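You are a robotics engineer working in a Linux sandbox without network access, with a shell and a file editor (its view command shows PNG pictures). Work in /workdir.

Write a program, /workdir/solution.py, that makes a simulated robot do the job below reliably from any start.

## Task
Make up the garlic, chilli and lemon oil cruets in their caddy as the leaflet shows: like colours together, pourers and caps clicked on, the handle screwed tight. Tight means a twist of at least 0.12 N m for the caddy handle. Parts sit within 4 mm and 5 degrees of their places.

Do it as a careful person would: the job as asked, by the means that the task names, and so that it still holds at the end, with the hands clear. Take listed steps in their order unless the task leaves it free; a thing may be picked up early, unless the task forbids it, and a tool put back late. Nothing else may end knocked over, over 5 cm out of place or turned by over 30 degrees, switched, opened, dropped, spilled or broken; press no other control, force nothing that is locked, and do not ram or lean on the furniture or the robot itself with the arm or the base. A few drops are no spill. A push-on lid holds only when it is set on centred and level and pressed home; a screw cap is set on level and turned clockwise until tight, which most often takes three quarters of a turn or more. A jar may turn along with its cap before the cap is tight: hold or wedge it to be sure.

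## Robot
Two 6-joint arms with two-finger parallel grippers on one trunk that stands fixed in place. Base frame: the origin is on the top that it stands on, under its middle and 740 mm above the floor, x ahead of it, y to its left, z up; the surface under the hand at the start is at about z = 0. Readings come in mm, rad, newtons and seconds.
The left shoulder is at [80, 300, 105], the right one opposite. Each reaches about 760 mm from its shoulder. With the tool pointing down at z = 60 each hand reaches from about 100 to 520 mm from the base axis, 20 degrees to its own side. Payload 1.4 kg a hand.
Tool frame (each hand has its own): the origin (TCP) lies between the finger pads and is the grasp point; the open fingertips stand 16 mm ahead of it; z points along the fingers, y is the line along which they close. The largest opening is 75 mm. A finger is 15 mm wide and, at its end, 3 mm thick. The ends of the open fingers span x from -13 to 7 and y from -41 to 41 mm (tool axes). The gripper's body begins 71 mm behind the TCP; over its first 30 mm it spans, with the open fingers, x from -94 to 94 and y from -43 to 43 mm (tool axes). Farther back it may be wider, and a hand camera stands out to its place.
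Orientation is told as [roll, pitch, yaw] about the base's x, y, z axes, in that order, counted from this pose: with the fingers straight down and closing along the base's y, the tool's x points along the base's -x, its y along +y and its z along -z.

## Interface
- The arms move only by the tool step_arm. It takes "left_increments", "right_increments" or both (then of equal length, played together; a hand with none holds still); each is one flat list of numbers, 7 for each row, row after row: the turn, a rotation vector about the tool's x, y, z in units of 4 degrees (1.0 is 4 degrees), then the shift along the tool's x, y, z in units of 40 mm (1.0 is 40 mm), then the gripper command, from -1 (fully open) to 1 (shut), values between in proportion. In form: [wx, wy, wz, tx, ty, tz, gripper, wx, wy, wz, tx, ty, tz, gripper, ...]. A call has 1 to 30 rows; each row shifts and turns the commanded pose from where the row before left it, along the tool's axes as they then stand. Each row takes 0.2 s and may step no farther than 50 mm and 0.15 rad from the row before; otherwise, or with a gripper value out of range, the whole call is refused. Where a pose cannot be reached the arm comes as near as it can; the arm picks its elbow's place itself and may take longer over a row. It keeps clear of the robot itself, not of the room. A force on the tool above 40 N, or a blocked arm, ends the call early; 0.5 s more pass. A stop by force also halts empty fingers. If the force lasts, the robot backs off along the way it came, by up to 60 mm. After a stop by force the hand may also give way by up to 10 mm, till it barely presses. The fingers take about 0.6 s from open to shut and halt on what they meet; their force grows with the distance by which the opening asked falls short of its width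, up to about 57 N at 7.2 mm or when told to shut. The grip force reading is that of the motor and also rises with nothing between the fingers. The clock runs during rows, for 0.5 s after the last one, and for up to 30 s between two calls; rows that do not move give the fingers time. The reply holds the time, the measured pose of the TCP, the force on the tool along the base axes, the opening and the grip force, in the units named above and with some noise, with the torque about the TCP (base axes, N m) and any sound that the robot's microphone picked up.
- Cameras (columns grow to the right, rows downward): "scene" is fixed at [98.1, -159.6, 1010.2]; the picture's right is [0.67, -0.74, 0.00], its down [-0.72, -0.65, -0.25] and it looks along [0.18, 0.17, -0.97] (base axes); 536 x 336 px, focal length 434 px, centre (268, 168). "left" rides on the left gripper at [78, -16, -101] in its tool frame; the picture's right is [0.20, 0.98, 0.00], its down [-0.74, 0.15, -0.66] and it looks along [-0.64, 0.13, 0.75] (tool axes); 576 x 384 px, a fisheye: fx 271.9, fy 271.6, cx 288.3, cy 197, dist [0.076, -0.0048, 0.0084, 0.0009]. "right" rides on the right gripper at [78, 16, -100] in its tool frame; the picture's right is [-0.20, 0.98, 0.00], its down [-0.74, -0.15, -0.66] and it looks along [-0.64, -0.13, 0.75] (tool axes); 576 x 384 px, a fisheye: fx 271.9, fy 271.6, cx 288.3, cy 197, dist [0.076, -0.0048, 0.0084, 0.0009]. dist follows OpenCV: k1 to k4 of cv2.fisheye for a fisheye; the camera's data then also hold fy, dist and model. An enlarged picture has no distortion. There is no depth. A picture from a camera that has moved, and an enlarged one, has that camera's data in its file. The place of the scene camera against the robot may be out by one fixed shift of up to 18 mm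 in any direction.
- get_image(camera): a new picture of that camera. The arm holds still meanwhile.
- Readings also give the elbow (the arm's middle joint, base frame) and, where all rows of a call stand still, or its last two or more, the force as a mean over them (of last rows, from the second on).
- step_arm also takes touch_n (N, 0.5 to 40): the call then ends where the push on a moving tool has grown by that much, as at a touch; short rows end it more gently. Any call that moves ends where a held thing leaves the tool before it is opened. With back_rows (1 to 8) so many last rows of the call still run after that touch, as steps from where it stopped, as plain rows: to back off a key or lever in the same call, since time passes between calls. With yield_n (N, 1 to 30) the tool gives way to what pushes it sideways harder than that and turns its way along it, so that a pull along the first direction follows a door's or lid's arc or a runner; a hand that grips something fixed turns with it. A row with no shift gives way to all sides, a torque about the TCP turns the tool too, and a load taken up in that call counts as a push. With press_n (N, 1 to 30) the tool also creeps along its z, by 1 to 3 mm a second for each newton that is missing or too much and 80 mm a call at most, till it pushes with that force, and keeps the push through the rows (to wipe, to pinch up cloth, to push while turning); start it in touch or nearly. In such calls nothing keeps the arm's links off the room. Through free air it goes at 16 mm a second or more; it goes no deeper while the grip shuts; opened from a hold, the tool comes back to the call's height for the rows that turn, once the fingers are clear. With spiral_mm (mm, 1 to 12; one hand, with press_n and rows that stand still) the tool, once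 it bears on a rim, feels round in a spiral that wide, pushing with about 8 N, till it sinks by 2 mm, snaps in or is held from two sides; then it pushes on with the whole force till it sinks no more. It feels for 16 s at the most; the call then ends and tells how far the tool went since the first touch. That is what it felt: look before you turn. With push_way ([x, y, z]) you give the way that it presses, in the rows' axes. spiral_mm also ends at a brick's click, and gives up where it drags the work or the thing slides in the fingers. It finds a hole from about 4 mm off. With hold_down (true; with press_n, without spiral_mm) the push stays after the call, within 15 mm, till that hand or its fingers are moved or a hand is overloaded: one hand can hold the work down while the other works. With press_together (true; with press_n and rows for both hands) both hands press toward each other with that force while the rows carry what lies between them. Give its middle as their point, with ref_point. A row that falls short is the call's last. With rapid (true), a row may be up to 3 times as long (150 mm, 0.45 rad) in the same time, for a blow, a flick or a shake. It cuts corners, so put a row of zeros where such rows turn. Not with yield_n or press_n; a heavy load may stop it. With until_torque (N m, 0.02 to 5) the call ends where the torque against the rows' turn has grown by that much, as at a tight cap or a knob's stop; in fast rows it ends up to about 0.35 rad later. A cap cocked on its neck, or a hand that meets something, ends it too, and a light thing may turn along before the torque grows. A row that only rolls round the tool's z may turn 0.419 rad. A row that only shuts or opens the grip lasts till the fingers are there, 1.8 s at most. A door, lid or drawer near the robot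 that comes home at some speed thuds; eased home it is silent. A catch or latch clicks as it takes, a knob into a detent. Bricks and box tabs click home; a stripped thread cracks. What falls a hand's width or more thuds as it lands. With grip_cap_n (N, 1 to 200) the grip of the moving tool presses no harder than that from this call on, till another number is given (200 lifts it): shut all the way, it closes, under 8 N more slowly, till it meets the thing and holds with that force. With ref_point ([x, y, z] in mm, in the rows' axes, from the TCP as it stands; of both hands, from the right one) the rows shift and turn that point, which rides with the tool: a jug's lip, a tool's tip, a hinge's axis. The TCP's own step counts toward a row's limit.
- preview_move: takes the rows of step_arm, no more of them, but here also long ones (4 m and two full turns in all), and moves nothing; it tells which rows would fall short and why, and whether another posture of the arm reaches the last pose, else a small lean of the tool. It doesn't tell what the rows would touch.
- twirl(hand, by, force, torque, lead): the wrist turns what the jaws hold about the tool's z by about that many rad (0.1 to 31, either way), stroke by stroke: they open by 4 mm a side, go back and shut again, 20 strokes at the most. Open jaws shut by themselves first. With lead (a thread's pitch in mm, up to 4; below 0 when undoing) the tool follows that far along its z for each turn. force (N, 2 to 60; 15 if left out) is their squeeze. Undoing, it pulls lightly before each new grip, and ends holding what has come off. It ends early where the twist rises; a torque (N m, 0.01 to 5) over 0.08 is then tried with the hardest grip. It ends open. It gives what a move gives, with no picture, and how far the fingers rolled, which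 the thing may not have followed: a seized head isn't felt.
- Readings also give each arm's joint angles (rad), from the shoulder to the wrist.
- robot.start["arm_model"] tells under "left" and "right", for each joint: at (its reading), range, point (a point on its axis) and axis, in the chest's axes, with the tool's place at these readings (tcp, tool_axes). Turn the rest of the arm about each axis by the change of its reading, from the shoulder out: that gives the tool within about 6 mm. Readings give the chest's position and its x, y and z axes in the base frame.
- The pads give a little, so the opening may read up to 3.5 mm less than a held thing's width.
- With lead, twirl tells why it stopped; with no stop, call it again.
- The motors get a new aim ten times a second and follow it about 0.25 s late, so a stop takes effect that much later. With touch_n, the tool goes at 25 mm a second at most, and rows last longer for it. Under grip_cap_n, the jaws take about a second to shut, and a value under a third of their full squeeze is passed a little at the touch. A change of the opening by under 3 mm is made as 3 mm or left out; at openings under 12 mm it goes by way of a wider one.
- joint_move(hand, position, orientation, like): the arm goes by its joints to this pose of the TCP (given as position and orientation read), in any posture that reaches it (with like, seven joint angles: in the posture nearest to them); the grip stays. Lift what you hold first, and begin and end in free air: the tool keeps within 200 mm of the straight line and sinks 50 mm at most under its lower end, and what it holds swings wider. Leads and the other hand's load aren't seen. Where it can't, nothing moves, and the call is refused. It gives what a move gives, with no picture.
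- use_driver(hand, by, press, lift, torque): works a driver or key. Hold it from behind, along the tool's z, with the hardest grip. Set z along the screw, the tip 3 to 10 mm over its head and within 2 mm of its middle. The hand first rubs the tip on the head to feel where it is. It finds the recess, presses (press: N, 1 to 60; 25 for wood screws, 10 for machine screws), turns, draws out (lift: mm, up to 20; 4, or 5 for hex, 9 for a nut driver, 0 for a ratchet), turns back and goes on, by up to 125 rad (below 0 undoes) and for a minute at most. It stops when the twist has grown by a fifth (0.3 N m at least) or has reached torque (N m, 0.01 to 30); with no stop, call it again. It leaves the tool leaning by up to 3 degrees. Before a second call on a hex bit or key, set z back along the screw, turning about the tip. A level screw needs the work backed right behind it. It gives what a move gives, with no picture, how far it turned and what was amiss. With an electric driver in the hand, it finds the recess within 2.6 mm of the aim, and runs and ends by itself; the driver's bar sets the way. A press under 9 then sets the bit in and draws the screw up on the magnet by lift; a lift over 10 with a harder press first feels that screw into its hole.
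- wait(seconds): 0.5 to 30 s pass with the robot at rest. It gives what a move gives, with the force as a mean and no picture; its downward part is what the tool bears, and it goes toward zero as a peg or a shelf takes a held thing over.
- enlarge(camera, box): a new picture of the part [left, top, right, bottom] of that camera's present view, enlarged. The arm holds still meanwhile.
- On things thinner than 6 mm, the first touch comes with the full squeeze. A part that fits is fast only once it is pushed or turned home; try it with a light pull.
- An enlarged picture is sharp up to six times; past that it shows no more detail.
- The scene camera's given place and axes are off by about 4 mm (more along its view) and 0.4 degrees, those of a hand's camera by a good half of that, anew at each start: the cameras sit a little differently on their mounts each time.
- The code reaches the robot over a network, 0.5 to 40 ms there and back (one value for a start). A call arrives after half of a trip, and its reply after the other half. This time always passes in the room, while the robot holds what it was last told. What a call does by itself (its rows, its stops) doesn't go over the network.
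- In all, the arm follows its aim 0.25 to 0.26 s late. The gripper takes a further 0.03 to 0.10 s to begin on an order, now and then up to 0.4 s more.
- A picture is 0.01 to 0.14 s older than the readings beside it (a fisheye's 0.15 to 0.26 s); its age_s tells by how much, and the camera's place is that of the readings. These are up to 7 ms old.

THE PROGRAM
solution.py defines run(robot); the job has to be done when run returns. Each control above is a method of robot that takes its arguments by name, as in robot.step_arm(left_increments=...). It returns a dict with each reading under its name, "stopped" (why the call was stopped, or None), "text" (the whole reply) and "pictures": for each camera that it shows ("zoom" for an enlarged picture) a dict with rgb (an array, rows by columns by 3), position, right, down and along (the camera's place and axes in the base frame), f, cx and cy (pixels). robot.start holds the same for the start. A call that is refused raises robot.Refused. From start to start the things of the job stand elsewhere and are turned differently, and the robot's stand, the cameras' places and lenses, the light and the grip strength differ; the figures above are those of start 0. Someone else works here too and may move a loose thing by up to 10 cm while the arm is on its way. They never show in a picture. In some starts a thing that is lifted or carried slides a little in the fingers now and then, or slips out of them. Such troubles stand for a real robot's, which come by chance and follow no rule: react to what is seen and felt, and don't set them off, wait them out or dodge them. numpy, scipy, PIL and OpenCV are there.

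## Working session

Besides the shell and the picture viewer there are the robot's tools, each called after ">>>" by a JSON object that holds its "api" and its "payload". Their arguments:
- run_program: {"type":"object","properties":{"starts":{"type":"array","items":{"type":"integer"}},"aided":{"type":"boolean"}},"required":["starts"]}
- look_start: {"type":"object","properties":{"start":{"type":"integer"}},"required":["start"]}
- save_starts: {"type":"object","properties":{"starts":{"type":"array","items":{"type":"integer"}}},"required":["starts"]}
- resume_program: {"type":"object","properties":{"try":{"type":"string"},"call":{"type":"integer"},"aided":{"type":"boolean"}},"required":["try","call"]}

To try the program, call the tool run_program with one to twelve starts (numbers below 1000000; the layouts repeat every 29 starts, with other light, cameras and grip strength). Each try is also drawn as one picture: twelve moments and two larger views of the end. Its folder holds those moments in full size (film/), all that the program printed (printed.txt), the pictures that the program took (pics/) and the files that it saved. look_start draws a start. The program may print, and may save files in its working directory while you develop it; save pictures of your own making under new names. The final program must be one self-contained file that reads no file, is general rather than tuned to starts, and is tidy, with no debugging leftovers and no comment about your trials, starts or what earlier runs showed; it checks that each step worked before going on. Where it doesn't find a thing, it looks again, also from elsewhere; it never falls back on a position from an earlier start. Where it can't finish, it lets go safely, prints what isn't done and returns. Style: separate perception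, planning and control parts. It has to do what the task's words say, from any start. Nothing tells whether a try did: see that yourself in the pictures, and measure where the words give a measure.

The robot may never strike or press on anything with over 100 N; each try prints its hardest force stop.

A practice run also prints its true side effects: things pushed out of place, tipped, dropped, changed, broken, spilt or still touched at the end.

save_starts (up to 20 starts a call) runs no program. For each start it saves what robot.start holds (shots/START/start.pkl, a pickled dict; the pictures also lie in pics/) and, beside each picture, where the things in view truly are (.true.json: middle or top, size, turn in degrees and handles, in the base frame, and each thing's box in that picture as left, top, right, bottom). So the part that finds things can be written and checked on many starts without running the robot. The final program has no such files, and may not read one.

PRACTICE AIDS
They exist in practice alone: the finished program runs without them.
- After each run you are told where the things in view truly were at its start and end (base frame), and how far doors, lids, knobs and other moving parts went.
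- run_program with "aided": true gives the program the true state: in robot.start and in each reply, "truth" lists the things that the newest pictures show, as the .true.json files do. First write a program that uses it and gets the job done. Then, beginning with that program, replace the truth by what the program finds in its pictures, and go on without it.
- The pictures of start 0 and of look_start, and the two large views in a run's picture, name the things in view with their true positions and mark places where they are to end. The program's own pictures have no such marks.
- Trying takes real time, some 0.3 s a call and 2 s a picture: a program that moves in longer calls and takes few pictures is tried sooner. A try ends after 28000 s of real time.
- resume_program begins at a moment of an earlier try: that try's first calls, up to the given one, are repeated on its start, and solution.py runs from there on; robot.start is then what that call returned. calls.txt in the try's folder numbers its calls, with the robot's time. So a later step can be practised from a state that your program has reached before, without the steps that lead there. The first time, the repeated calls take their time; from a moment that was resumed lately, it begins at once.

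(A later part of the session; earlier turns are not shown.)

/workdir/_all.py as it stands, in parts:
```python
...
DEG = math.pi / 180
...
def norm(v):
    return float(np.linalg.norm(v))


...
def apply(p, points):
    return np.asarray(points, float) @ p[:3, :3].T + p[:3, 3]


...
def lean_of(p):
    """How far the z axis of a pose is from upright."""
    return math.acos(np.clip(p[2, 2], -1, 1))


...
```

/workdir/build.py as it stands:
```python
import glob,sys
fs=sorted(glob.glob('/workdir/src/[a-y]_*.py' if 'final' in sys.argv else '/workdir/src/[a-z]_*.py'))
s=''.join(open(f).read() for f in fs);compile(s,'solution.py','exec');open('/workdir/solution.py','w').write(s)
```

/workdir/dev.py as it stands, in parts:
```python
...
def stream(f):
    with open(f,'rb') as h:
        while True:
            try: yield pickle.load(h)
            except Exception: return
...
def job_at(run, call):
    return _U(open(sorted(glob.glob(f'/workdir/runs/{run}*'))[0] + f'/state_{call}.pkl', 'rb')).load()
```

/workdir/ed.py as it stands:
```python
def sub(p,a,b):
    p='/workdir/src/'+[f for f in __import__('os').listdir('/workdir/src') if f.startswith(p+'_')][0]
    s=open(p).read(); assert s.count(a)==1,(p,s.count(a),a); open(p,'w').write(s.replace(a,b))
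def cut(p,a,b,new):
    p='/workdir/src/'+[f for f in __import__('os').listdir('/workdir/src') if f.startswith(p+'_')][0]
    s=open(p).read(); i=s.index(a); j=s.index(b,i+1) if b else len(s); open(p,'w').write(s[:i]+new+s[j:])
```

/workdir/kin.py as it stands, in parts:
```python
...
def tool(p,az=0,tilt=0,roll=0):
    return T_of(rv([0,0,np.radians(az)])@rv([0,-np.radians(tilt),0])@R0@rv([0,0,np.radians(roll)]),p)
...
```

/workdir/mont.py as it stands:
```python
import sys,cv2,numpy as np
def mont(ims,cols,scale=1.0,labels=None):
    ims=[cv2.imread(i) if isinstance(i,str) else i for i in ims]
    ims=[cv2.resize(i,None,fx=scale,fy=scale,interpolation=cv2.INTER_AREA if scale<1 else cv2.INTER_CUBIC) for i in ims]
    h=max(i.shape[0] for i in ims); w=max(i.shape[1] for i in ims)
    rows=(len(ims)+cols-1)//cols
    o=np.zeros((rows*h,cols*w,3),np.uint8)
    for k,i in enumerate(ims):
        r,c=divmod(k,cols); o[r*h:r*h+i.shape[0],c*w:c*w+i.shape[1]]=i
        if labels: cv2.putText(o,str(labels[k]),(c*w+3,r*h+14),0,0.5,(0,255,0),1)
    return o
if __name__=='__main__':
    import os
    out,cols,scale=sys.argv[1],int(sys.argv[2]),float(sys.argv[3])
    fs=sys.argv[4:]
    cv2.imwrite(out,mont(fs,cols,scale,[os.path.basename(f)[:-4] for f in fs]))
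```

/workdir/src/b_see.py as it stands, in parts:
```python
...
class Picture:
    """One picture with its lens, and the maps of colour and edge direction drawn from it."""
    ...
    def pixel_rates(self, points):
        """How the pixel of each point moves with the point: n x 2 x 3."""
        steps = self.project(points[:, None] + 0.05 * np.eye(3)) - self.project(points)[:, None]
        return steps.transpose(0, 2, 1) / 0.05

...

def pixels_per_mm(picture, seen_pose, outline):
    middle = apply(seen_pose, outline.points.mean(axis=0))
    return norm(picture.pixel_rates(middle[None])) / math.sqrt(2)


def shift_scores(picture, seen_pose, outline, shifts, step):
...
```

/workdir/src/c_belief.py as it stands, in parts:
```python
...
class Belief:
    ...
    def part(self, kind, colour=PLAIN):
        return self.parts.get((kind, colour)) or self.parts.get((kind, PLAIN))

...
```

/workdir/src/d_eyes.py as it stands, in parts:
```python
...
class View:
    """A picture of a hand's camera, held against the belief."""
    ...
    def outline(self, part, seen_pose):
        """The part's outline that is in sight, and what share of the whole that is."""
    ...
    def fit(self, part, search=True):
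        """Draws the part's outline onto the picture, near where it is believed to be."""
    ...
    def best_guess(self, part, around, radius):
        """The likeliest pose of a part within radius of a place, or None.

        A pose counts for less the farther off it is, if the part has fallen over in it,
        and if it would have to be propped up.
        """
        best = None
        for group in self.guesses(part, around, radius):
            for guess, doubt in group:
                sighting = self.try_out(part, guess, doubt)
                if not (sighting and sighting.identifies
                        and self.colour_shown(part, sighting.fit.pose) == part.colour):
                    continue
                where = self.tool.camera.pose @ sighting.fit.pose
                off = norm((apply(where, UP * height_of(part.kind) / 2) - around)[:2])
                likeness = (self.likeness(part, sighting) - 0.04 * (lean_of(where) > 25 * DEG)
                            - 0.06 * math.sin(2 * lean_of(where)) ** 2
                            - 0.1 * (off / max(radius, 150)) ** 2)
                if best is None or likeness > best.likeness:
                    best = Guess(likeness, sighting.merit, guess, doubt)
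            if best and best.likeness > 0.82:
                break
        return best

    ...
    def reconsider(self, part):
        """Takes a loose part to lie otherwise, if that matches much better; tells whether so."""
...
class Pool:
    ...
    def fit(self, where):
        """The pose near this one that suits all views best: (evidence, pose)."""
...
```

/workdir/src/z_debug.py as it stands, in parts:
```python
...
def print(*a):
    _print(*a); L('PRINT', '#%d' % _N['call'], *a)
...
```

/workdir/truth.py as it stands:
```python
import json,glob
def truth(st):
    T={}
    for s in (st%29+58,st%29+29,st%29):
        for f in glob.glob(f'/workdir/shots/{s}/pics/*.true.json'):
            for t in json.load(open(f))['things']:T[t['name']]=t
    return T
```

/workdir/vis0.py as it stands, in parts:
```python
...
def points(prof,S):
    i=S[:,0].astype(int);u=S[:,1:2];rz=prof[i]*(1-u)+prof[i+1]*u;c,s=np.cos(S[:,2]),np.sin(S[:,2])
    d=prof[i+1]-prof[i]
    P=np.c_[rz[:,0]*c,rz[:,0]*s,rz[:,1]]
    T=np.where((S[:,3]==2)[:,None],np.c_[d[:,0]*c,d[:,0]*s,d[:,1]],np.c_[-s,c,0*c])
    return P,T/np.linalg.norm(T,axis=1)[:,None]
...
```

```bash
cd /workdir && pkill -f mock.py; cp exp_drop.py exp.py && echo '{"drops":["white infuser","red pourer","white cap","handle"]}' > cfg.json && python3 build.py && df -h /workdir | tail -1
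```

```text
/dev/vda        252G   13G   69G  16% /
```

>>> {"api": "run_program", "payload": {"starts": [19,21,22,27,28], "aided": true}}

```text
start 19: the program ran to its end; ended at 5119 s after 1172 calls; force stops 0; side effects: none; picture: runs/040_start19/film.png
truly, at the start (base frame, mm): cruet caddy middle [346.0, 151.0, 15.0], turned 101.0 degrees; garlic oil cruet middle [255.0, 340.0, 62.0], turned -92.0 degrees; garlic infuser middle [387.0, -177.0, 54.0], turned -91.0 degrees; chilli oil cruet middle [367.0, 337.0, 62.0], turned -91.0 degrees; chilli infuser middle [389.0, -27.0, 54.0], turned -91.0 degrees; lemon oil cruet middle [280.0, 438.0, 62.0], turned -92.0 degrees; lemon infuser middle [388.0, -102.0, 54.0], turned -91.0 degrees; white pourer middle [310.0, -101.0, 33.0], turned -91.0 degrees; white spout cap middle [245.0, -30.0, 15.0], turned -91.0 degrees; red pourer middle [309.0, -179.0, 33.0], turned -91.0 degrees; red spout cap middle [244.0, -100.0, 15.0], turned -91.0 degrees; yellow pourer middle [311.0, -23.0, 33.0], turned -91.0 degrees; yellow spout cap middle [259.0, -183.0, 12.0], turned 19.0 degrees; caddy handle middle [385.0, 434.0, 114.0], turned -92.0 degrees; cruet tray middle [318.0, 386.0, 13.0], turned -92.0 degrees; pourer tray middle [318.0, -101.0, 13.0], turned -91.0 degrees
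truly, at the end (base frame, mm): cruet caddy middle [346.0, 151.0, 15.0], turned 101.0 degrees; garlic oil cruet middle [296.0, 141.0, 72.0], turned -143.0 degrees; garlic infuser middle [296.0, 140.0, 94.0], turned -69.0 degrees; chilli oil cruet middle [380.0, 111.0, 72.0], turned -142.0 degrees; chilli infuser middle [380.0, 111.0, 94.0], turned -84.0 degrees; lemon oil cruet middle [364.0, 200.0, 72.0], turned -129.0 degrees; lemon infuser middle [366.0, 199.0, 94.0], turned -53.0 degrees; white pourer middle [296.0, 141.0, 147.0], turned -67.0 degrees; white spout cap middle [296.0, 141.0, 171.0], turned -16.0 degrees; red pourer middle [380.0, 111.0, 147.0], turned 177.0 degrees; red spout cap middle [380.0, 111.0, 171.0], turned -67.0 degrees; yellow pourer middle [364.0, 200.0, 147.0], turned -53.0 degrees; yellow spout cap middle [364.0, 200.0, 171.0], turned -72.0 degrees; caddy handle middle [455.0, 217.0, 14.0], turned 17.0 degrees; cruet tray middle [318.0, 386.0, 13.0], turned -92.0 degrees; dishcloth middle [114.0, -603.0, 13.0], its own corners [[255.0, -570.0, 1.0], [194.0, -715.0, 1.0], [-2.0, -598.0, 1.0], [50.0, -442.0, 1.0]], 41% lying open
Trying again: the white cruet is not where it was
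Trying again: test drop of the white infuser
Trying again: the white infuser slipped out of the fingers
Trying again: the white infuser is hemmed in
Trying again: the caddy is not where it was
Trying again: test drop of the red pourer
Trying again: the red pourer slipped out of the fingers
Trying again: the white cap is not where it was
Trying again: test drop of the white cap
Trying again: the white cap slipped out of the fingers
Trying again: the white cap is not where it was
Trying again: the yellow cap lies otherwise than it seemed
Trying again: test drop of the handle
Trying again: the handle slipped out of the fingers
Trying again: the handle is not where it was
Trying again: std::bad_alloc
Trying again: the handle cannot be taken where it seems to be
Trying again: std::bad_alloc
Trying again: std::bad_alloc
Trying again: the handle is not where it was
Trying again: the handle cannot be taken where it seems to be
Stopped, since not found: handle. Not done: handle
calls 1172 pics 418 cpu 5648 MB 1646

start 21: the program ran to its end; ended at 2503 s after 691 calls; force stops 0; side effects: none; picture: runs/040_start21/film.png
truly, at the start (base frame, mm): cruet caddy middle [275.0, 150.0, 15.0], turned 58.0 degrees; garlic oil cruet middle [258.0, 337.0, 62.0], turned -90.0 degrees; garlic infuser middle [390.0, -180.0, 54.0], turned -90.0 degrees; chilli oil cruet middle [370.0, 337.0, 62.0], turned -90.0 degrees; chilli infuser middle [390.0, -30.0, 54.0], turned -90.0 degrees; lemon oil cruet middle [280.0, 435.0, 62.0], turned -90.0 degrees; lemon infuser middle [390.0, -105.0, 54.0], turned -90.0 degrees; white pourer middle [312.0, -105.0, 33.0], turned -90.0 degrees; white spout cap middle [246.0, -35.0, 15.0], turned -90.0 degrees; red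 pourer middle [312.0, -183.0, 33.0], turned -90.0 degrees; red spout cap middle [246.0, -105.0, 15.0], turned -90.0 degrees; yellow pourer middle [312.0, -27.0, 33.0], turned -90.0 degrees; yellow spout cap middle [218.0, -183.0, 12.0], turned -42.0 degrees; caddy handle middle [385.0, 435.0, 114.0], turned -90.0 degrees; cruet tray middle [320.0, 385.0, 13.0], turned -90.0 degrees; leaflet middle [579.0, -150.0, 133.0], turned -97.0 degrees
truly, at the end (base frame, mm): cruet caddy middle [275.0, 150.0, 15.0], turned 58.0 degrees; garlic oil cruet middle [231.0, 178.0, 72.0], turned -152.0 degrees; garlic infuser middle [231.0, 178.0, 94.0], turned 0.0 degrees; chilli oil cruet middle [273.0, 97.0, 72.0], turned -137.0 degrees; chilli infuser middle [274.0, 97.0, 94.0], turned -92.0 degrees; lemon oil cruet middle [321.0, 174.0, 72.0], turned -152.0 degrees; lemon infuser middle [322.0, 174.0, 94.0], turned -76.0 degrees; white pourer middle [231.0, 178.0, 147.0], turned -62.0 degrees; white spout cap middle [246.0, -35.0, 15.0], turned -90.0 degrees; red pourer middle [47.0, 177.0, 23.0], turned 137.0 degrees; red spout cap middle [246.0, -105.0, 15.0], turned -90.0 degrees; yellow pourer middle [321.0, 174.0, 147.0], turned -77.0 degrees; yellow spout cap middle [221.0, -183.0, 11.0], turned -4.0 degrees; caddy handle middle [385.0, 435.0, 114.0], turned -90.0 degrees; cruet tray middle [320.0, 385.0, 13.0], turned -90.0 degrees; dishcloth middle [114.0, -603.0, 13.0], its own corners [[255.0, -570.0, 1.0], [194.0, -715.0, 1.0], [-2.0, -598.0, 1.0], [50.0, -442.0, 1.0]], 41% lying open
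Trying again: test drop of the white infuser
Trying again: the white infuser slipped out of the fingers
Trying again: the white infuser needs another grasp
Trying again: the white infuser did not stay where it was put
Trying again: test drop of the red pourer
Trying again: the red pourer slipped out of the fingers
Trying again: the red pourer is hemmed in
Trying again: the red pourer cannot be taken where it seems to be
Trying again: the red pourer cannot be taken where it seems to be
Trying again: the red pourer cannot be taken where it seems to be
Trying again: the red pourer cannot be taken where it seems to be
Trying again: the red pourer cannot be taken where it seems to be
Trying again: the red pourer cannot be taken where it seems to be
Trying again: the red pourer cannot be taken where it seems to be
Trying again: the red pourer cannot be taken where it seems to be
Trying again: the red pourer cannot be taken where it seems to be
Trying again: the red pourer cannot be taken where it seems to be
Trying again: the red pourer cannot be taken where it seems to be
Trying again: the red pourer cannot be taken where it seems to be
Trying again: the red pourer cannot be taken where it seems to be
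Trying again: the red pourer cannot be taken where it seems to be
Trying again: the red pourer cannot be taken where it seems to be
Trying again: the red pourer cannot be taken where it seems to be
Trying again: the red pourer cannot be taken where it seems to be
Trying again: the red pourer cannot be taken where it seems to be
Trying again: the red pourer lies otherwise than it seemed
Trying again: the red pourer cannot be taken where it seems to be
Stopped, since the red pourer will not go to its place. Not done: red pourer, white cap, red cap, yellow cap, handle
calls 691 pics 231 cpu 1444 MB 787

start 22: the program ran to its end; ended at 1503 s after 714 calls; force stops 0; side effects: none; picture: runs/040_start22/film.png
truly, at the start (base frame, mm): cruet caddy middle [233.0, -155.0, 15.0], turned 177.0 degrees; garlic oil cruet middle [275.0, 25.0, 62.0], turned -80.0 degrees; garlic infuser middle [386.0, -494.0, 54.0], turned -90.0 degrees; chilli oil cruet middle [385.0, 44.0, 62.0], turned -80.0 degrees; chilli infuser middle [387.0, -344.0, 54.0], turned -90.0 degrees; lemon oil cruet middle [280.0, 125.0, 62.0], turned -80.0 degrees; lemon infuser middle [387.0, -419.0, 54.0], turned -90.0 degrees; white pourer middle [309.0, -418.0, 33.0], turned -90.0 degrees; white spout cap middle [243.0, -348.0, 15.0], turned -90.0 degrees; red pourer middle [308.0, -496.0, 33.0], turned -90.0 degrees; red spout cap middle [243.0, -418.0, 15.0], turned -90.0 degrees; yellow pourer middle [309.0, -340.0, 33.0], turned -90.0 degrees; yellow spout cap middle [219.0, -520.0, 11.0], turned 165.0 degrees; caddy handle middle [384.0, 143.0, 114.0], turned -80.0 degrees; cruet tray middle [328.0, 82.0, 13.0], turned -80.0 degrees; pourer tray middle [317.0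, -418.0, 13.0], turned -90.0 degrees
truly, at the end (base frame, mm): cruet caddy middle [233.0, -155.0, 15.0], turned 177.0 degrees; garlic oil cruet middle [231.0, -207.0, 72.0], turned -129.0 degrees; garlic infuser middle [231.0, -207.0, 94.0], turned -155.0 degrees; chilli oil cruet middle [280.0, -133.0, 72.0], turned -111.0 degrees; chilli infuser middle [281.0, -133.0, 94.0], turned -34.0 degrees; lemon oil cruet middle [189.0, -126.0, 72.0], turned -115.0 degrees; lemon infuser middle [190.0, -126.0, 94.0], turned -21.0 degrees; white pourer middle [231.0, -207.0, 147.0], turned -34.0 degrees; white spout cap middle [289.0, -390.0, 11.0], turned 0.0 degrees; red pourer middle [280.0, -133.0, 147.0], turned -10.0 degrees; red spout cap middle [280.0, -133.0, 171.0], turned -5.0 degrees; yellow pourer middle [189.0, -126.0, 147.0], turned -64.0 degrees; yellow spout cap middle [189.0, -126.0, 171.0], turned -146.0 degrees; caddy handle middle [384.0, 143.0, 114.0], turned -80.0 degrees; pourer tray middle [317.0, -418.0, 13.0], turned -90.0 degrees; leaflet middle [593.0, -365.0, 133.0], turned -84.0 degrees
Trying again: test drop of the white infuser
Trying again: the white infuser slipped out of the fingers
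Trying again: the right hand was stopped: stopped in row 4 (right hand): the held thing left the tool; the commanded pose is now the measured one
Trying again: the white infuser slipped out of the fingers
Trying again: test drop of the red pourer
Trying again: the red pourer slipped out of the fingers
Trying again: the white cap is not where it was
Trying again: the white cap lies otherwise than it seemed
Trying again: the white cap lies otherwise than it seemed
Trying again: test drop of the white cap
Trying again: the white cap slipped out of the fingers
Trying again: the white cap needs another grasp
Trying again: the white cap lies otherwise than it seemed
Trying again: the white cap is hemmed in
Trying again: the white cap cannot be taken where it seems to be
Trying again: the white cap lies otherwise than it seemed
Trying again: the white cap lies otherwise than it seemed
Trying again: the white cap lies otherwise than it seemed
Trying again: the white cap cannot be taken where it seems to be
Trying again: the white cap lies otherwise than it seemed
Trying again: the white cap cannot be taken where it seems to be
Trying again: the white cap lies otherwise than it seemed
Trying again: the white cap cannot be taken where it seems to be
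Trying again: the white cap lies otherwise than it seemed
Trying again: the white cap cannot be taken where it seems to be
Stopped, since the white cap will not go to its place. Not done: white cap, handle
calls 714 pics 208 cpu 632 MB 639

start 27: the program ran to its end; ended at 3996 s after 1044 calls; force stops 0; side effects: none; picture: runs/040_start27/film.png
truly, at the start (base frame, mm): cruet caddy middle [346.0, 125.0, 15.0], turned -89.0 degrees; garlic oil cruet middle [248.0, 325.0, 62.0], turned -95.0 degrees; garlic infuser middle [384.0, -192.0, 54.0], turned -89.0 degrees; chilli oil cruet middle [360.0, 314.0, 62.0], turned -95.0 degrees; chilli infuser middle [382.0, -42.0, 54.0], turned -89.0 degrees; lemon oil cruet middle [279.0, 420.0, 62.0], turned -95.0 degrees; lemon infuser middle [383.0, -117.0, 54.0], turned -89.0 degrees; white pourer middle [305.0, -118.0, 33.0], turned -89.0 degrees; white spout cap middle [239.0, -49.0, 15.0], turned -89.0 degrees; red pourer middle [306.0, -196.0, 33.0], turned -89.0 degrees; red spout cap middle [239.0, -119.0, 15.0], turned -89.0 degrees; yellow pourer middle [304.0, -40.0, 33.0], turned -89.0 degrees; yellow spout cap middle [215.0, -199.0, 11.0], turned -13.0 degrees; caddy handle middle [384.0, 410.0, 114.0], turned -95.0 degrees; cruet tray middle [314.0, 367.0, 13.0], turned -95.0 degrees; leaflet middle [582.0, -180.0, 133.0], turned -86.0 degrees
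truly, at the end (base frame, mm): cruet caddy middle [346.0, 125.0, 15.0], turned -89.0 degrees; garlic oil cruet middle [398.0, 126.0, 72.0], turned -156.0 degrees; garlic infuser middle [399.0, 125.0, 94.0], turned -81.0 degrees; chilli oil cruet middle [321.0, 169.0, 72.0], turned -125.0 degrees; chilli infuser middle [321.0, 169.0, 94.0], turned -72.0 degrees; lemon oil cruet middle [321.0, 79.0, 72.0], turned -170.0 degrees; lemon infuser middle [322.0, 78.0, 94.0], turned -88.0 degrees; white pourer middle [398.0, 126.0, 147.0], turned -57.0 degrees; white spout cap middle [398.0, 126.0, 171.0], turned -55.0 degrees; red pourer middle [321.0, 169.0, 147.0], turned -51.0 degrees; red spout cap middle [321.0, 169.0, 171.0], turned -57.0 degrees; yellow pourer middle [321.0, 79.0, 147.0], turned -72.0 degrees; yellow spout cap middle [321.0, 79.0, 171.0], turned -80.0 degrees; caddy handle middle [500.0, 425.0, 24.0], turned -80.0 degrees; cruet tray middle [314.0, 367.0, 13.0], turned -95.0 degrees; dishcloth middle [114.0, -603.0, 13.0], its own corners [[255.0, -570.0, 1.0], [194.0, -715.0, 1.0], [-2.0, -598.0, 1.0], [50.0, -442.0, 1.0]], 41% lying open
Trying again: test drop of the white infuser
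Trying again: the white infuser slipped out of the fingers
Trying again: the white infuser is hemmed in
Trying again: the white infuser is not where it was
Trying again: test drop of the red pourer
Trying again: the red pourer slipped out of the fingers
Trying again: the white cap lies otherwise than it seemed
Trying again: test drop of the white cap
Trying again: the white cap slipped out of the fingers
Trying again: test drop of the handle
Trying again: the handle slipped out of the fingers
Trying again: std::bad_alloc
Trying again: std::bad_alloc
Trying again: std::bad_alloc
Trying again: std::bad_alloc
Trying again: std::bad_alloc
Trying again: std::bad_alloc
Trying again: the handle is not where it was
Trying again: the handle is not where it was
Trying again: std::bad_alloc
Trying again: std::bad_alloc
Trying again: std::bad_alloc
Trying again: std::bad_alloc
Trying again: std::bad_alloc
Trying again: std::bad_alloc
Trying again: std::bad_alloc
Trying again: std::bad_alloc
Trying again: std::bad_alloc
Trying again: std::bad_alloc
Trying again: std::bad_alloc
Trying again: std::bad_alloc
Trying again: std::bad_alloc
Stopped, since the handle will not go to its place. Not done: handle
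calls 1044 pics 374 cpu 3309 MB 1321

start 28: the program ran to its end; ended at 1669 s after 817 calls; force stops 1, the hardest at 40 N; side effects: none; picture: runs/040_start28/film.png
truly, at the start (base frame, mm): cruet caddy middle [181.0, -14.0, 15.0], turned -14.0 degrees; garlic oil cruet middle [213.0, 182.0, 62.0], turned -87.0 degrees; garlic infuser middle [340.0, -330.0, 54.0], turned -90.0 degrees; chilli oil cruet middle [324.0, 187.0, 62.0], turned -87.0 degrees; chilli infuser middle [340.0, -180.0, 54.0], turned -90.0 degrees; lemon oil cruet middle [230.0, 281.0, 62.0], turned -87.0 degrees; lemon infuser middle [340.0, -255.0, 54.0], turned -90.0 degrees; white pourer middle [262.0, -255.0, 33.0], turned -90.0 degrees; white spout cap middle [196.0, -185.0, 15.0], turned -90.0 degrees; red pourer middle [262.0, -333.0, 33.0], turned -90.0 degrees; red spout cap middle [196.0, -255.0, 15.0], turned -90.0 degrees; yellow pourer middle [262.0, -177.0, 33.0], turned -90.0 degrees; yellow spout cap middle [201.0, -355.0, 12.0], turned 88.0 degrees; caddy handle middle [335.0, 286.0, 114.0], turned -87.0 degrees; leaflet middle [538.0, -223.0, 133.0], turned -85.0 degrees; pourer tray middle [270.0, -255.0, 13.0], turned -90.0 degrees
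truly, at the end (base frame, mm): cruet caddy middle [181.0, -14.0, 15.0], turned -15.0 degrees; garlic oil cruet middle [195.0, 36.0, 72.0], turned -132.0 degrees; garlic infuser middle [196.0, 37.0, 94.0], turned -38.0 degrees; chilli oil cruet middle [131.0, -27.0, 72.0], turned -147.0 degrees; chilli infuser middle [131.0, -26.0, 94.0], turned -45.0 degrees; lemon oil cruet middle [218.0, -51.0, 72.0], turned -162.0 degrees; lemon infuser middle [218.0, -50.0, 94.0], turned -44.0 degrees; white pourer middle [195.0, 36.0, 147.0], turned -44.0 degrees; white spout cap middle [195.0, 36.0, 171.0], turned -37.0 degrees; red pourer middle [131.0, -27.0, 147.0], turned -11.0 degrees; red spout cap middle [131.0, -27.0, 171.0], turned -89.0 degrees; yellow pourer middle [218.0, -51.0, 147.0], turned -74.0 degrees; yellow spout cap middle [218.0, -51.0, 171.0], turned -157.0 degrees; caddy handle middle [181.0, -14.0, 124.0], turned 167.0 degrees; pourer tray middle [270.0, -255.0, 13.0], turned -90.0 degrees; cruet tray middle [272.0, 233.0, 13.0], turned -87.0 degrees
Trying again: test drop of the white infuser
Trying again: the white infuser slipped out of the fingers
Trying again: test drop of the red pourer
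Trying again: the red pourer slipped out of the fingers
Trying again: test drop of the white cap
Trying again: the white cap slipped out of the fingers
Trying again: the white cap lies otherwise than it seemed
Trying again: test drop of the handle
Trying again: the handle slipped out of the fingers
Trying again: std::bad_alloc
Trying again: the handle did not stay where it was put
solution.py:1248: RuntimeWarning: invalid value encountered in scalar divide
  return outline, outline.trust.sum() / whole.trust.sum()
calls 817 pics 201 cpu 538 MB 920
```

```bash
cd /workdir; for s in 19 27 28; do echo == $s; grep -E "DROP handle|FIND handle|POOL handle|PRINT|PLAN handle|WAY" runs/040_start$s/log.txt | sed -n '/DROP handle/,$p' | cut -c1-220 | head -48; done
```

```text
== 19
DROP handle from [394.  26. 169.] lean 19
PRINT #801 Trying again: test drop of the handle
PRINT #801 Trying again: the handle slipped out of the fingers
    FIND handle True m0.36 t1.0 s0 v1.00 b0.0; m0.38 t1.0 s0 v1.00 b0.0; m0.79 t1.0 s0 v0.90 b0.0; (array([ 328.5, -115.1,   93.4]), 'lean 141')
    FIND handle False m0.34 t1.0 s0 v1.00 b0.0; m0.40 t1.0 s0 v1.00 b0.0; m0.36 t1.0 s0 v1.00 b0.0; 
    FIND handle True m0.49 t1.0 s0 v0.93 b0.0; m0.40 t1.0 s0 v0.70 b0.0; m0.84 t1.0 s1 v1.00 b0.0; (array([355.4,   2. ,  66.7]), 'lean 54')
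PLAN handle ('right', 'cost 1.4 tilt 60 open 44', 'gap', 3.0, 'w', 28, None)
    WAY False m0.24 t1.0 s0 v0.50 b0.0; m0.21 t1.0 s0 v0.49 b0.0; m0.28 t1.0 s0 v0.68 b0.0; head 131
PRINT #828 Trying again: the handle is not where it was
    FIND handle True m0.42 t1.0 s0 v0.99 b0.0; - m0.67 t1.0 s0 v1.00 b0.0; (array([325.9, -59.1,  69.1]), 'lean 58')
    FIND handle True m0.32 t1.0 s0 v0.99 b0.0; m0.66 t1.0 s0 v1.00 b0.0; m0.66 t1.0 s0 v1.00 b0.0; (array([ 531.2, -287.9,   62.9]), 'lean 116')
    FIND handle False m0.44 t1.0 s0 v0.57 b0.0; - m0.36 t1.0 s0 v0.51 b0.0; 
    POOL handle 3 m0.52 [441. -43.  77.] lean 49 cpu 1248 ([455.0, 217.0, 14.0], 87)
    POOL handle 4 m0.52 [464. -63.  49.] lean 70 cpu 1309 ([455.0, 217.0, 14.0], 87)
    POOL handle 5 m0.53 [440. -60.  70.] lean 93 cpu 1372 ([455.0, 217.0, 14.0], 87)
    POOL handle 6 m0.57 [459. -35.  44.] lean 91 cpu 1433 ([455.0, 217.0, 14.0], 87)
    FIND handle True m0.52 t1.0 s0 v0.88 b0.0; m0.45 t1.0 s0 v0.90 b0.0; m0.73 t1.0 s0 v1.00 b0.0; (array([332.9, -86.1,  82.4]), 'lean 127')
    FIND handle False - m0.27 t1.0 s0 v0.80 b0.0; m0.47 t1.0 s0 v0.34 b0.0; 
    FIND handle True m0.66 t1.0 s0 v0.38 b0.0; m0.48 t1.0 s0 v0.52 b0.0; m0.64 t1.0 s2 v0.88 b0.0; (array([470. , 519.5,  59.8]), 'lean 78')
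    FIND handle False m0.43 t1.0 s0 v0.92 b0.0; m0.45 t1.0 s0 v0.93 b0.0; 
    POOL handle 7 m0.69 [494. -44.  15.] lean 88 cpu 1634 ([455.0, 217.0, 14.0], 87)
    POOL handle 3 m0.67 [494. -77.  13.] lean 88 cpu 1758 ([455.0, 217.0, 14.0], 87)
PLAN handle ('right', 'cost 10.5 tilt -88 open 24', 'gap', 0, 'w', 8, (8, 'lean 89'))
PRINT #881 Trying again: std::bad_alloc
    FIND handle True m0.42 t1.0 s0 v0.43 b0.0; m0.37 t1.0 s0 v0.66 b0.0; m0.83 t1.0 s0 v1.00 b0.0; (array([326.4, -10. ,  71.9]), 'lean 58')
    FIND handle True m0.56 t1.0 s0 v0.25 b0.0; - m0.66 t1.0 s1 v1.00 b0.0; (array([372.1, -65. ,  90.9]), 'lean 42')
    FIND handle False m0.44 t1.0 s0 v0.97 b0.0; m0.44 t1.0 s0 v1.00 b0.0; m0.41 t1.0 s0 v1.00 b0.0; 
    POOL handle 3 m0.34 [418.  32. 114.] lean 43 cpu 1977 ([455.0, 217.0, 14.0], 87)
    POOL handle 4 m0.48 [452. -33.  40.] lean 92 cpu 2032 ([455.0, 217.0, 14.0], 87)
    POOL handle 5 m0.58 [452. -36.  40.] lean 92 cpu 2093 ([455.0, 217.0, 14.0], 87)
    POOL handle 6 m0.56 [314.  -2.  11.] lean 90 cpu 2159 ([455.0, 217.0, 14.0], 87)
    FIND handle True m0.41 t1.0 s0 v1.00 b0.0; - m0.73 t1.0 s0 v0.55 b0.0; (array([328.2, 234.9,  28.5]), 'lean 91')
    FIND handle False - m0.76 t1.0 s0 v0.46 b0.0; - 
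    FIND handle True m0.57 t1.0 s0 v1.00 b0.0; m0.45 t1.0 s0 v0.79 b0.0; m0.81 t1.0 s0 v1.00 b0.0; (array([ 355.6, -138. ,   75.3]), 'lean 57')
    FIND handle True m0.34 t1.0 s1 v1.00 b0.0; m0.58 t1.0 s0 v1.00 b0.0; m0.66 t1.0 s1 v0.94 b0.0; (array([ 351.5, -180.9,   79.8]), 'lean 43')
    POOL handle 7 m0.67 [ 479. -166.   17.] lean 91 cpu 2363 ([455.0, 217.0, 14.0], 87)
    POOL handle 3 m0.60 [ 482. -137.   22.] lean 90 cpu 2477 ([455.0, 217.0, 14.0], 87)
    POOL handle 4 m0.54 [ 477. -154.   25.] lean 90 cpu 2534 ([455.0, 217.0, 14.0], 87)
    POOL handle 5 m0.54 [ 485. -246.   10.] lean 91 cpu 2592 ([455.0, 217.0, 14.0], 87)
    POOL handle 6 m0.56 [ 475. -235.   21.] lean 91 cpu 2658 ([455.0, 217.0, 14.0], 87)
    FIND handle True m0.47 t1.0 s0 v1.00 b0.0; m0.41 t1.0 s1 v0.55 b0.0; m0.80 t1.0 s0 v1.00 b0.0; (array([ 469.2, -295. ,   80.3]), 'lean 126')
PLAN handle None
PRINT #950 Trying again: the handle cannot be taken where it seems to be
    FIND handle True m0.49 t1.0 s0 v1.00 b0.0; m0.24 t1.0 s0 v1.00 b0.0; m0.91 t1.0 s0 v1.00 b0.0; (array([ 562.5, -291.9,   63.5]), 'lean 118')
    FIND handle True m0.28 t1.0 s0 v1.00 b0.0; m0.41 t1.0 s0 v1.00 b0.0; m0.68 t1.0 s0 v1.00 b0.0; (array([ 470.9, -299.4,   98.4]), 'lean 147')
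    POOL handle 3 m0.41 [435. -19.  55.] lean 104 cpu 2855 ([455.0, 217.0, 14.0], 87)
    POOL handle 4 m0.52 [429. -23.  51.] lean 90 cpu 2908 ([455.0, 217.0, 14.0], 87)
    POOL handle 5 m0.53 [425. -39.  61.] lean 84 cpu 2970 ([455.0, 217.0, 14.0], 87)
== 27
DROP handle from [378. 392.  36.] lean 1
PRINT #689 Trying again: test drop of the handle
PRINT #689 Trying again: the handle slipped out of the fingers
    FIND handle False - - m0.46 t1.0 s0 v1.00 b0.0; 
    FIND handle True m0.49 t1.0 s0 v0.45 b0.0; m0.41 t1.0 s0 v0.74 b0.0; m0.75 t1.0 s0 v1.00 b0.0; (array([462.3, 419.1,  20.8]), 'lean 92')
PLAN handle ('left', 'cost 2.6 tilt -65 open 44', 'gap', 3.0, 'w', 28, None)
PRINT #715 Trying again: std::bad_alloc
    FIND handle True m0.46 t1.0 s0 v1.00 b0.0; m0.55 t1.0 s1 v0.47 b0.0; m0.86 t1.0 s0 v1.00 b0.0; (array([483.7, 454.8,  78.6]), 'lean 125')
    FIND handle True m0.35 t1.0 s1 v0.47 b0.0; m0.18 t1.0 s0 v0.93 b0.0; m0.88 t1.0 s0 v0.65 b0.0; (array([489.9, 431.3,  12.9]), 'lean 95')
PLAN handle ('left', 'cost 0.2 tilt 112 open 24', 'gap', 3.0, 'w', 8, (8, 'lean 89'))
PRINT #724 Trying again: std::bad_alloc
    FIND handle True m0.47 t1.0 s0 v0.59 b0.0; m0.38 t1.0 s0 v0.94 b0.0; m0.81 t1.0 s0 v0.86 b0.0; (array([489.3, 430.1,  18.4]), 'lean 96')
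PLAN handle ('left', 'cost 0.2 tilt 112 open 24', 'gap', 3.0, 'w', 8, (8, 'lean 89'))
PRINT #732 Trying again: std::bad_alloc
    FIND handle True m0.36 t1.0 s0 v0.89 b0.0; m0.34 t1.0 s0 v0.54 b0.0; m0.66 t1.0 s0 v1.00 b0.0; (array([479.3, 414. ,  33.1]), 'lean 98')
PLAN handle ('left', 'cost 0.2 tilt 111 open 24', 'gap', 3.0, 'w', 8, (8, 'lean 89'))
PRINT #745 Trying again: std::bad_alloc
    FIND handle True m0.56 t1.0 s0 v0.91 b0.0; m0.33 t1.0 s0 v0.88 b0.0; m0.68 t1.0 s0 v0.85 b0.0; (array([335.9, 343.9,  93.8]), 'lean 138')
    FIND handle True m0.28 t1.0 s0 v1.00 b0.0; m0.39 t1.0 s0 v0.55 b0.0; m0.65 t1.0 s0 v0.68 b0.0; (array([517. , 377.3,  76.6]), 'lean 125')
    FIND handle True m0.31 t1.0 s0 v0.99 b0.0; m0.30 t1.0 s0 v0.91 b0.0; m0.81 t1.0 s1 v0.99 b0.0; (array([485. , 435.9,  18. ]), 'lean 95')
PLAN handle ('left', 'cost 0.6 tilt 110 open 24', 'gap', 3.0, 'w', 8, (8, 'lean 89'))
PRINT #757 Trying again: std::bad_alloc
    FIND handle True m0.40 t1.0 s0 v1.00 b0.0; m0.37 t1.0 s0 v0.65 b0.0; m0.69 t1.0 s0 v0.65 b0.0; (array([489.4, 434.2,  13. ]), 'lean 86')
    FIND handle True m0.48 t1.0 s0 v1.00 b0.0; m0.43 t1.0 s0 v0.98 b0.0; m0.70 t1.0 s0 v1.00 b0.0; (array([485.9, 406.2,  54.7]), 'lean 111')
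    FIND handle True m0.56 t1.0 s0 v0.91 b0.0; - m0.77 t1.0 s1 v1.00 b0.0; (array([480.6, 441.4,  40.3]), 'lean 103')
    POOL handle 3 m0.60 [324. 455.  16.] lean 89 cpu 1075 ([500.0, 425.0, 24.0], 96)
    POOL handle 4 m0.80 [487. 432.  22.] lean 96 cpu 1128 ([500.0, 425.0, 24.0], 96)
PLAN handle ('left', 'cost 0.4 tilt 106 open 24', 'gap', 3.0, 'w', 8, (8, 'lean 89'))
PRINT #783 Trying again: std::bad_alloc
    FIND handle True m0.67 t1.0 s1 v0.40 b0.0; m0.44 t1.0 s0 v0.94 b0.0; m0.63 t1.0 s0 v0.90 b0.0; (array([291.6, 321.5,  85.1]), 'lean 130')
PLAN handle ('left', 'cost 1.7 tilt 130 open 24', 'gap', 3.0, 'w', 8, (8, 'lean 89'))
    WAY False m0.26 t1.0 s0 v0.50 b0.0; m0.35 t1.0 s1 v0.20 b0.0; m0.41 t1.0 s0 v0.16 b0.0; head -55
PRINT #791 Trying again: the handle is not where it was
    FIND handle True - m0.47 t1.0 s0 v1.00 b0.0; m0.66 t1.0 s0 v0.54 b0.0; (array([ 386.3, -103.5,   70.4]), 'lean 122')
    FIND handle False m0.59 t1.0 s0 v0.39 b0.0; m0.45 t1.0 s0 v1.00 b0.0; m0.32 t1.0 s0 v0.88 b0.0; 
    FIND handle True m0.48 t1.0 s0 v0.96 b0.0; m0.56 t1.0 s0 v0.66 b0.0; m0.69 t1.0 s0 v1.00 b0.0; (array([347.9, 349. ,  76.6]), 'lean 56')
PLAN handle ('left', 'cost 0.5 tilt 30 open 44', 'gap', 3.0, 'w', 28, None)
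    WAY False m0.26 t1.0 s0 v0.36 b0.0; m0.29 t1.0 s1 v0.41 b0.0; m0.34 t1.0 s0 v0.50 b0.0; head -130
PRINT #816 Trying again: the handle is not where it was
    FIND handle True m0.44 t1.0 s0 v0.57 b0.0; m0.61 t1.0 s0 v0.66 b0.0; m0.86 t1.0 s0 v0.85 b0.0; (array([485.5, 411. ,  43. ]), 'lean 106')
PLAN handle ('left', 'cost 0.3 tilt 121 open 24', 'gap', 3.0, 'w', 8, (8, 'lean 89'))
PRINT #835 Trying again: std::bad_alloc
    FIND handle True m0.50 t1.0 s0 v1.00 b0.0; m0.41 t1.0 s0 v0.52 b0.0; m0.67 t1.0 s0 v0.98 b0.0; (array([475.3, 427.6,  21.5]), 'lean 92')
    FIND handle True m0.32 t1.0 s0 v1.00 b0.0; m0.31 t1.0 s0 v1.00 b0.0; m0.70 t1.0 s1 v1.00 b0.0; (array([481.4, 398.9,  58.1]), 'lean 110')
    POOL handle 3 m0.47 [408. 339.  17.] lean 90 cpu 1529 ([500.0, 425.0, 24.0], 96)
    POOL handle 4 m0.57 [321. 462.   9.] lean 89 cpu 1585 ([500.0, 425.0, 24.0], 96)
    POOL handle 5 m0.78 [487. 429.  22.] lean 96 cpu 1643 ([500.0, 425.0, 24.0], 96)
PLAN handle ('left', 'cost 0.4 tilt 106 open 24', 'gap', 3.0, 'w', 8, (8, 'lean 89'))
== 28
DROP handle from [348. 259.  36.] lean 0
PRINT #572 Trying again: test drop of the handle
PRINT #572 Trying again: the handle slipped out of the fingers
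    FIND handle True m0.55 t1.0 s0 v0.51 b0.0; m0.42 t1.0 s0 v1.00 b0.0; m0.86 t1.0 s0 v0.88 b0.0; (array([286.2, 232.8,  96.5]), 'lean 138')
    FIND handle True - - m0.67 t1.0 s1 v0.69 b0.0; (array([422.1, 219.9,  14.7]), 'lean 90')
    POOL handle 3 m0.62 [418. 214.  18.] lean 94 cpu 289 ([413.0, 201.0, 24.0], 96)
    POOL handle 4 m0.69 [419. 214.  18.] lean 95 cpu 331 ([413.0, 201.0, 24.0], 96)
PLAN handle ('left', 'cost 0.6 tilt 95 open 24', 'gap', 3.0, 'w', 8, (8, 'lean 89'))
PRINT #594 Trying again: std::bad_alloc
    FIND handle False - - m0.42 t1.0 s0 v1.00 b0.0; 
    FIND handle True m0.45 t1.0 s0 v0.54 b0.0; m0.42 t1.0 s0 v0.91 b0.0; m0.80 t1.0 s0 v1.00 b0.0; (array([419. , 206. ,  26.2]), 'lean 98')
PLAN handle ('left', 'cost 0.6 tilt 96 open 24', 'gap', 3.0, 'w', 8, (8, 'lean 89'))
    WAY False m0.32 t1.0 s0 v0.69 b0.0; m0.34 t1.0 s3 v0.66 b0.0; m0.53 t1.0 s0 v0.37 b0.0; head -47
PRINT #624 Trying again: the handle did not stay where it was put
    FIND handle False - - m0.40 t1.0 s0 v0.56 b0.0; 
    FIND handle True m0.43 t1.0 s0 v1.00 b0.0; m0.48 t1.0 s0 v0.69 b0.0; m0.80 t1.0 s0 v1.00 b0.0; (array([334.1, 148.8,  16.3]), 'lean 89')
PLAN handle ('left', 'cost 0.3 tilt 65 open 44', 'gap', 3.0, 'w', 28, None)
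    WAY False m0.48 t1.0 s1 v0.40 b0.0; m0.41 t1.0 s0 v0.41 b0.0; m0.30 t1.0 s0 v0.43 b0.0; head 68
PLAN handle ('left', 'cost 0.3 tilt 35 open 44', 'gap', 3.0, 'w', 28, None)
PRINT #817 calls 817 pics 201 cpu 538 MB 920
```

```bash
cd /workdir && cat > t73.py <<'E'
from dev import *
import traceback, resource
resource.setrlimit(resource.RLIMIT_AS,(3<<30,3<<30))
cv2.setNumThreads(1)
job=job_at('040_start27',724); B=job.belief; part=B.part('handle')
n=0;c=0
for name,k,rep in stream('runs/040_start27/rec.pkl'):
    if name=='start': continue
    c+=1
    if name in('get_image','enlarge'): pic=next(iter(rep['pictures'].values())); side=k['camera']; last=c
    if c==724: break
print(last,side); part.found=True
v=View(B,B.tools[side],Picture(pic,job.arms[side].wood)); t=time.time()
try: print(v.reconsider(part), part.middle, lean_of(part.pose)/DEG)
except Exception: print(traceback.format_exc()[-900:])
print('%.0fs'%(time.time()-t), sorted(v.picture._maps))
E
export OMP_NUM_THREADS=1; python3 -c "
from dev import *
" ; timeout 60 python3 t73.py 2>&1 | tail -16
python3 - <<'E'
from ed import *
sub('b','''def pixels_per_mm(picture, seen_pose, outline):
    middle = apply(seen_pose, outline.points.mean(axis=0))
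    return norm(picture.pixel_rates(middle[None])) / math.sqrt(2)
''','''def pixels_per_mm(picture, seen_pose, outline):
    """The scale at an outline's middle; it is bounded, as that may lie right beside the lens."""
    middle = apply(seen_pose, outline.points.mean(axis=0))
    return min(30.0, norm(picture.pixel_rates(middle[None])) / math.sqrt(2))
''')
sub('d','outline.trust.sum() / whole.trust.sum()','outline.trust.sum() / (whole.trust.sum() + 1e-9)')
sub('d','''                where = self.tool.camera.pose @ sighting.fit.pose
                off =''','''                where = self.tool.camera.pose @ sighting.fit.pose
                if part.kind == "handle" and 25 * DEG < lean_of(where) and abs(where[2, 2]) > 0.26:
                    continue
                off =''')
sub('d','''        and if it would have to be propped up.
''','''        and if it would have to be propped up. Any straight edge looks like a propped
        handle, so one view is not taken for that.
''')
E
timeout 60 python3 t73.py 2>&1 | tail -8; free -m; grep -h "calls .* MB" runs/03[3-5]*/printed.txt; ls -l --time-style=+%H:%M runs/03[3-5]*/calls.txt | awk '{print $6,$7}'
```

```text
    for guess in best(self.fallen_guesses(part, spots), 24)]
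                      ~~~~~~~~~~~~~~~~~~~^^^^^^^^^^^^^
  File "/workdir/_all.py", line 1458, in fallen_guesses
    matches = [self.pointing(part, ray, heading, lean) for heading, lean in ways]
               ~~~~~~~~~~~~~^^^^^^^^^^^^^^^^^^^^^^^^^^
  File "/workdir/_all.py", line 1473, in pointing
    scores = shift_scores(self.picture, seen_pose, outline, NUDGES, 2.5)
  File "/workdir/_all.py", line 713, in shift_scores
    tints, ways = picture.maps(max(1.0, 0.55 * step * scale))
                  ~~~~~~~~~~~~^^^^^^^^^^^^^^^^^^^^^^^^^^^^^^^
  File "/workdir/_all.py", line 473, in maps
    values = chroma(cv2.GaussianBlur(self.image, (0, 0), 0.6 * blur))
                    ~~~~~~~~~~~~~~~~^^^^^^^^^^^^^^^^^^^^^^^^^^^^^^^^
cv2.error: std::bad_alloc

6s [0, 6, 7, 8, 9, 10, 11, 12]
724 left
False [486.   430.58  18.29] 96.49086726276887
27s [0, 5, 6, 7, 8, 9, 10, 11, 12]
               total        used        free      shared  buff/cache   available
Mem:            3984         350        3162          13         719        3634
Swap:              0           0           0
calls 737 pics 150 cpu 182 MB 525
calls 189 pics 70 cpu 546 MB 598
calls 695 pics 150 cpu 149 MB 561
calls 694 pics 136 cpu 94 MB 505
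calls 721 pics 153 cpu 175 MB 551
00:00 runs/033_start225/calls.txt
00:00 runs/034_start203/calls.txt
00:00 runs/034_start204/calls.txt
00:00 runs/034_start206/calls.txt
00:00 runs/034_start209/calls.txt
00:00 runs/034_start211/calls.txt
00:00 runs/034_start213/calls.txt
00:00 runs/035_start232/calls.txt
00:00 runs/035_start243/calls.txt
00:00 runs/035_start244/calls.txt
00:00 runs/035_start245/calls.txt
00:00 runs/035_start247/calls.txt
```

```bash
cd /workdir && rm -f exp.py /tmp/slips*.pkl && echo '{}' > cfg.json && python3 build.py final && cp solution.py solution_final_0807.txt && awk 'length>100' solution.py | wc -l && grep -n -E "open\(|pickle|CFG|truth|import " solution.py | grep -v is_open; python3 -c "import solution; print('ok')"; wc -l solution.py
```

```text
0
7:import copy
8:import itertools
9:import math
10:import re
11:from collections import Counter, namedtuple
12:from contextlib import contextmanager, suppress
14:import cv2
15:import numpy as np
16:from scipy.spatial import ConvexHull
ok
3216 solution.py
```

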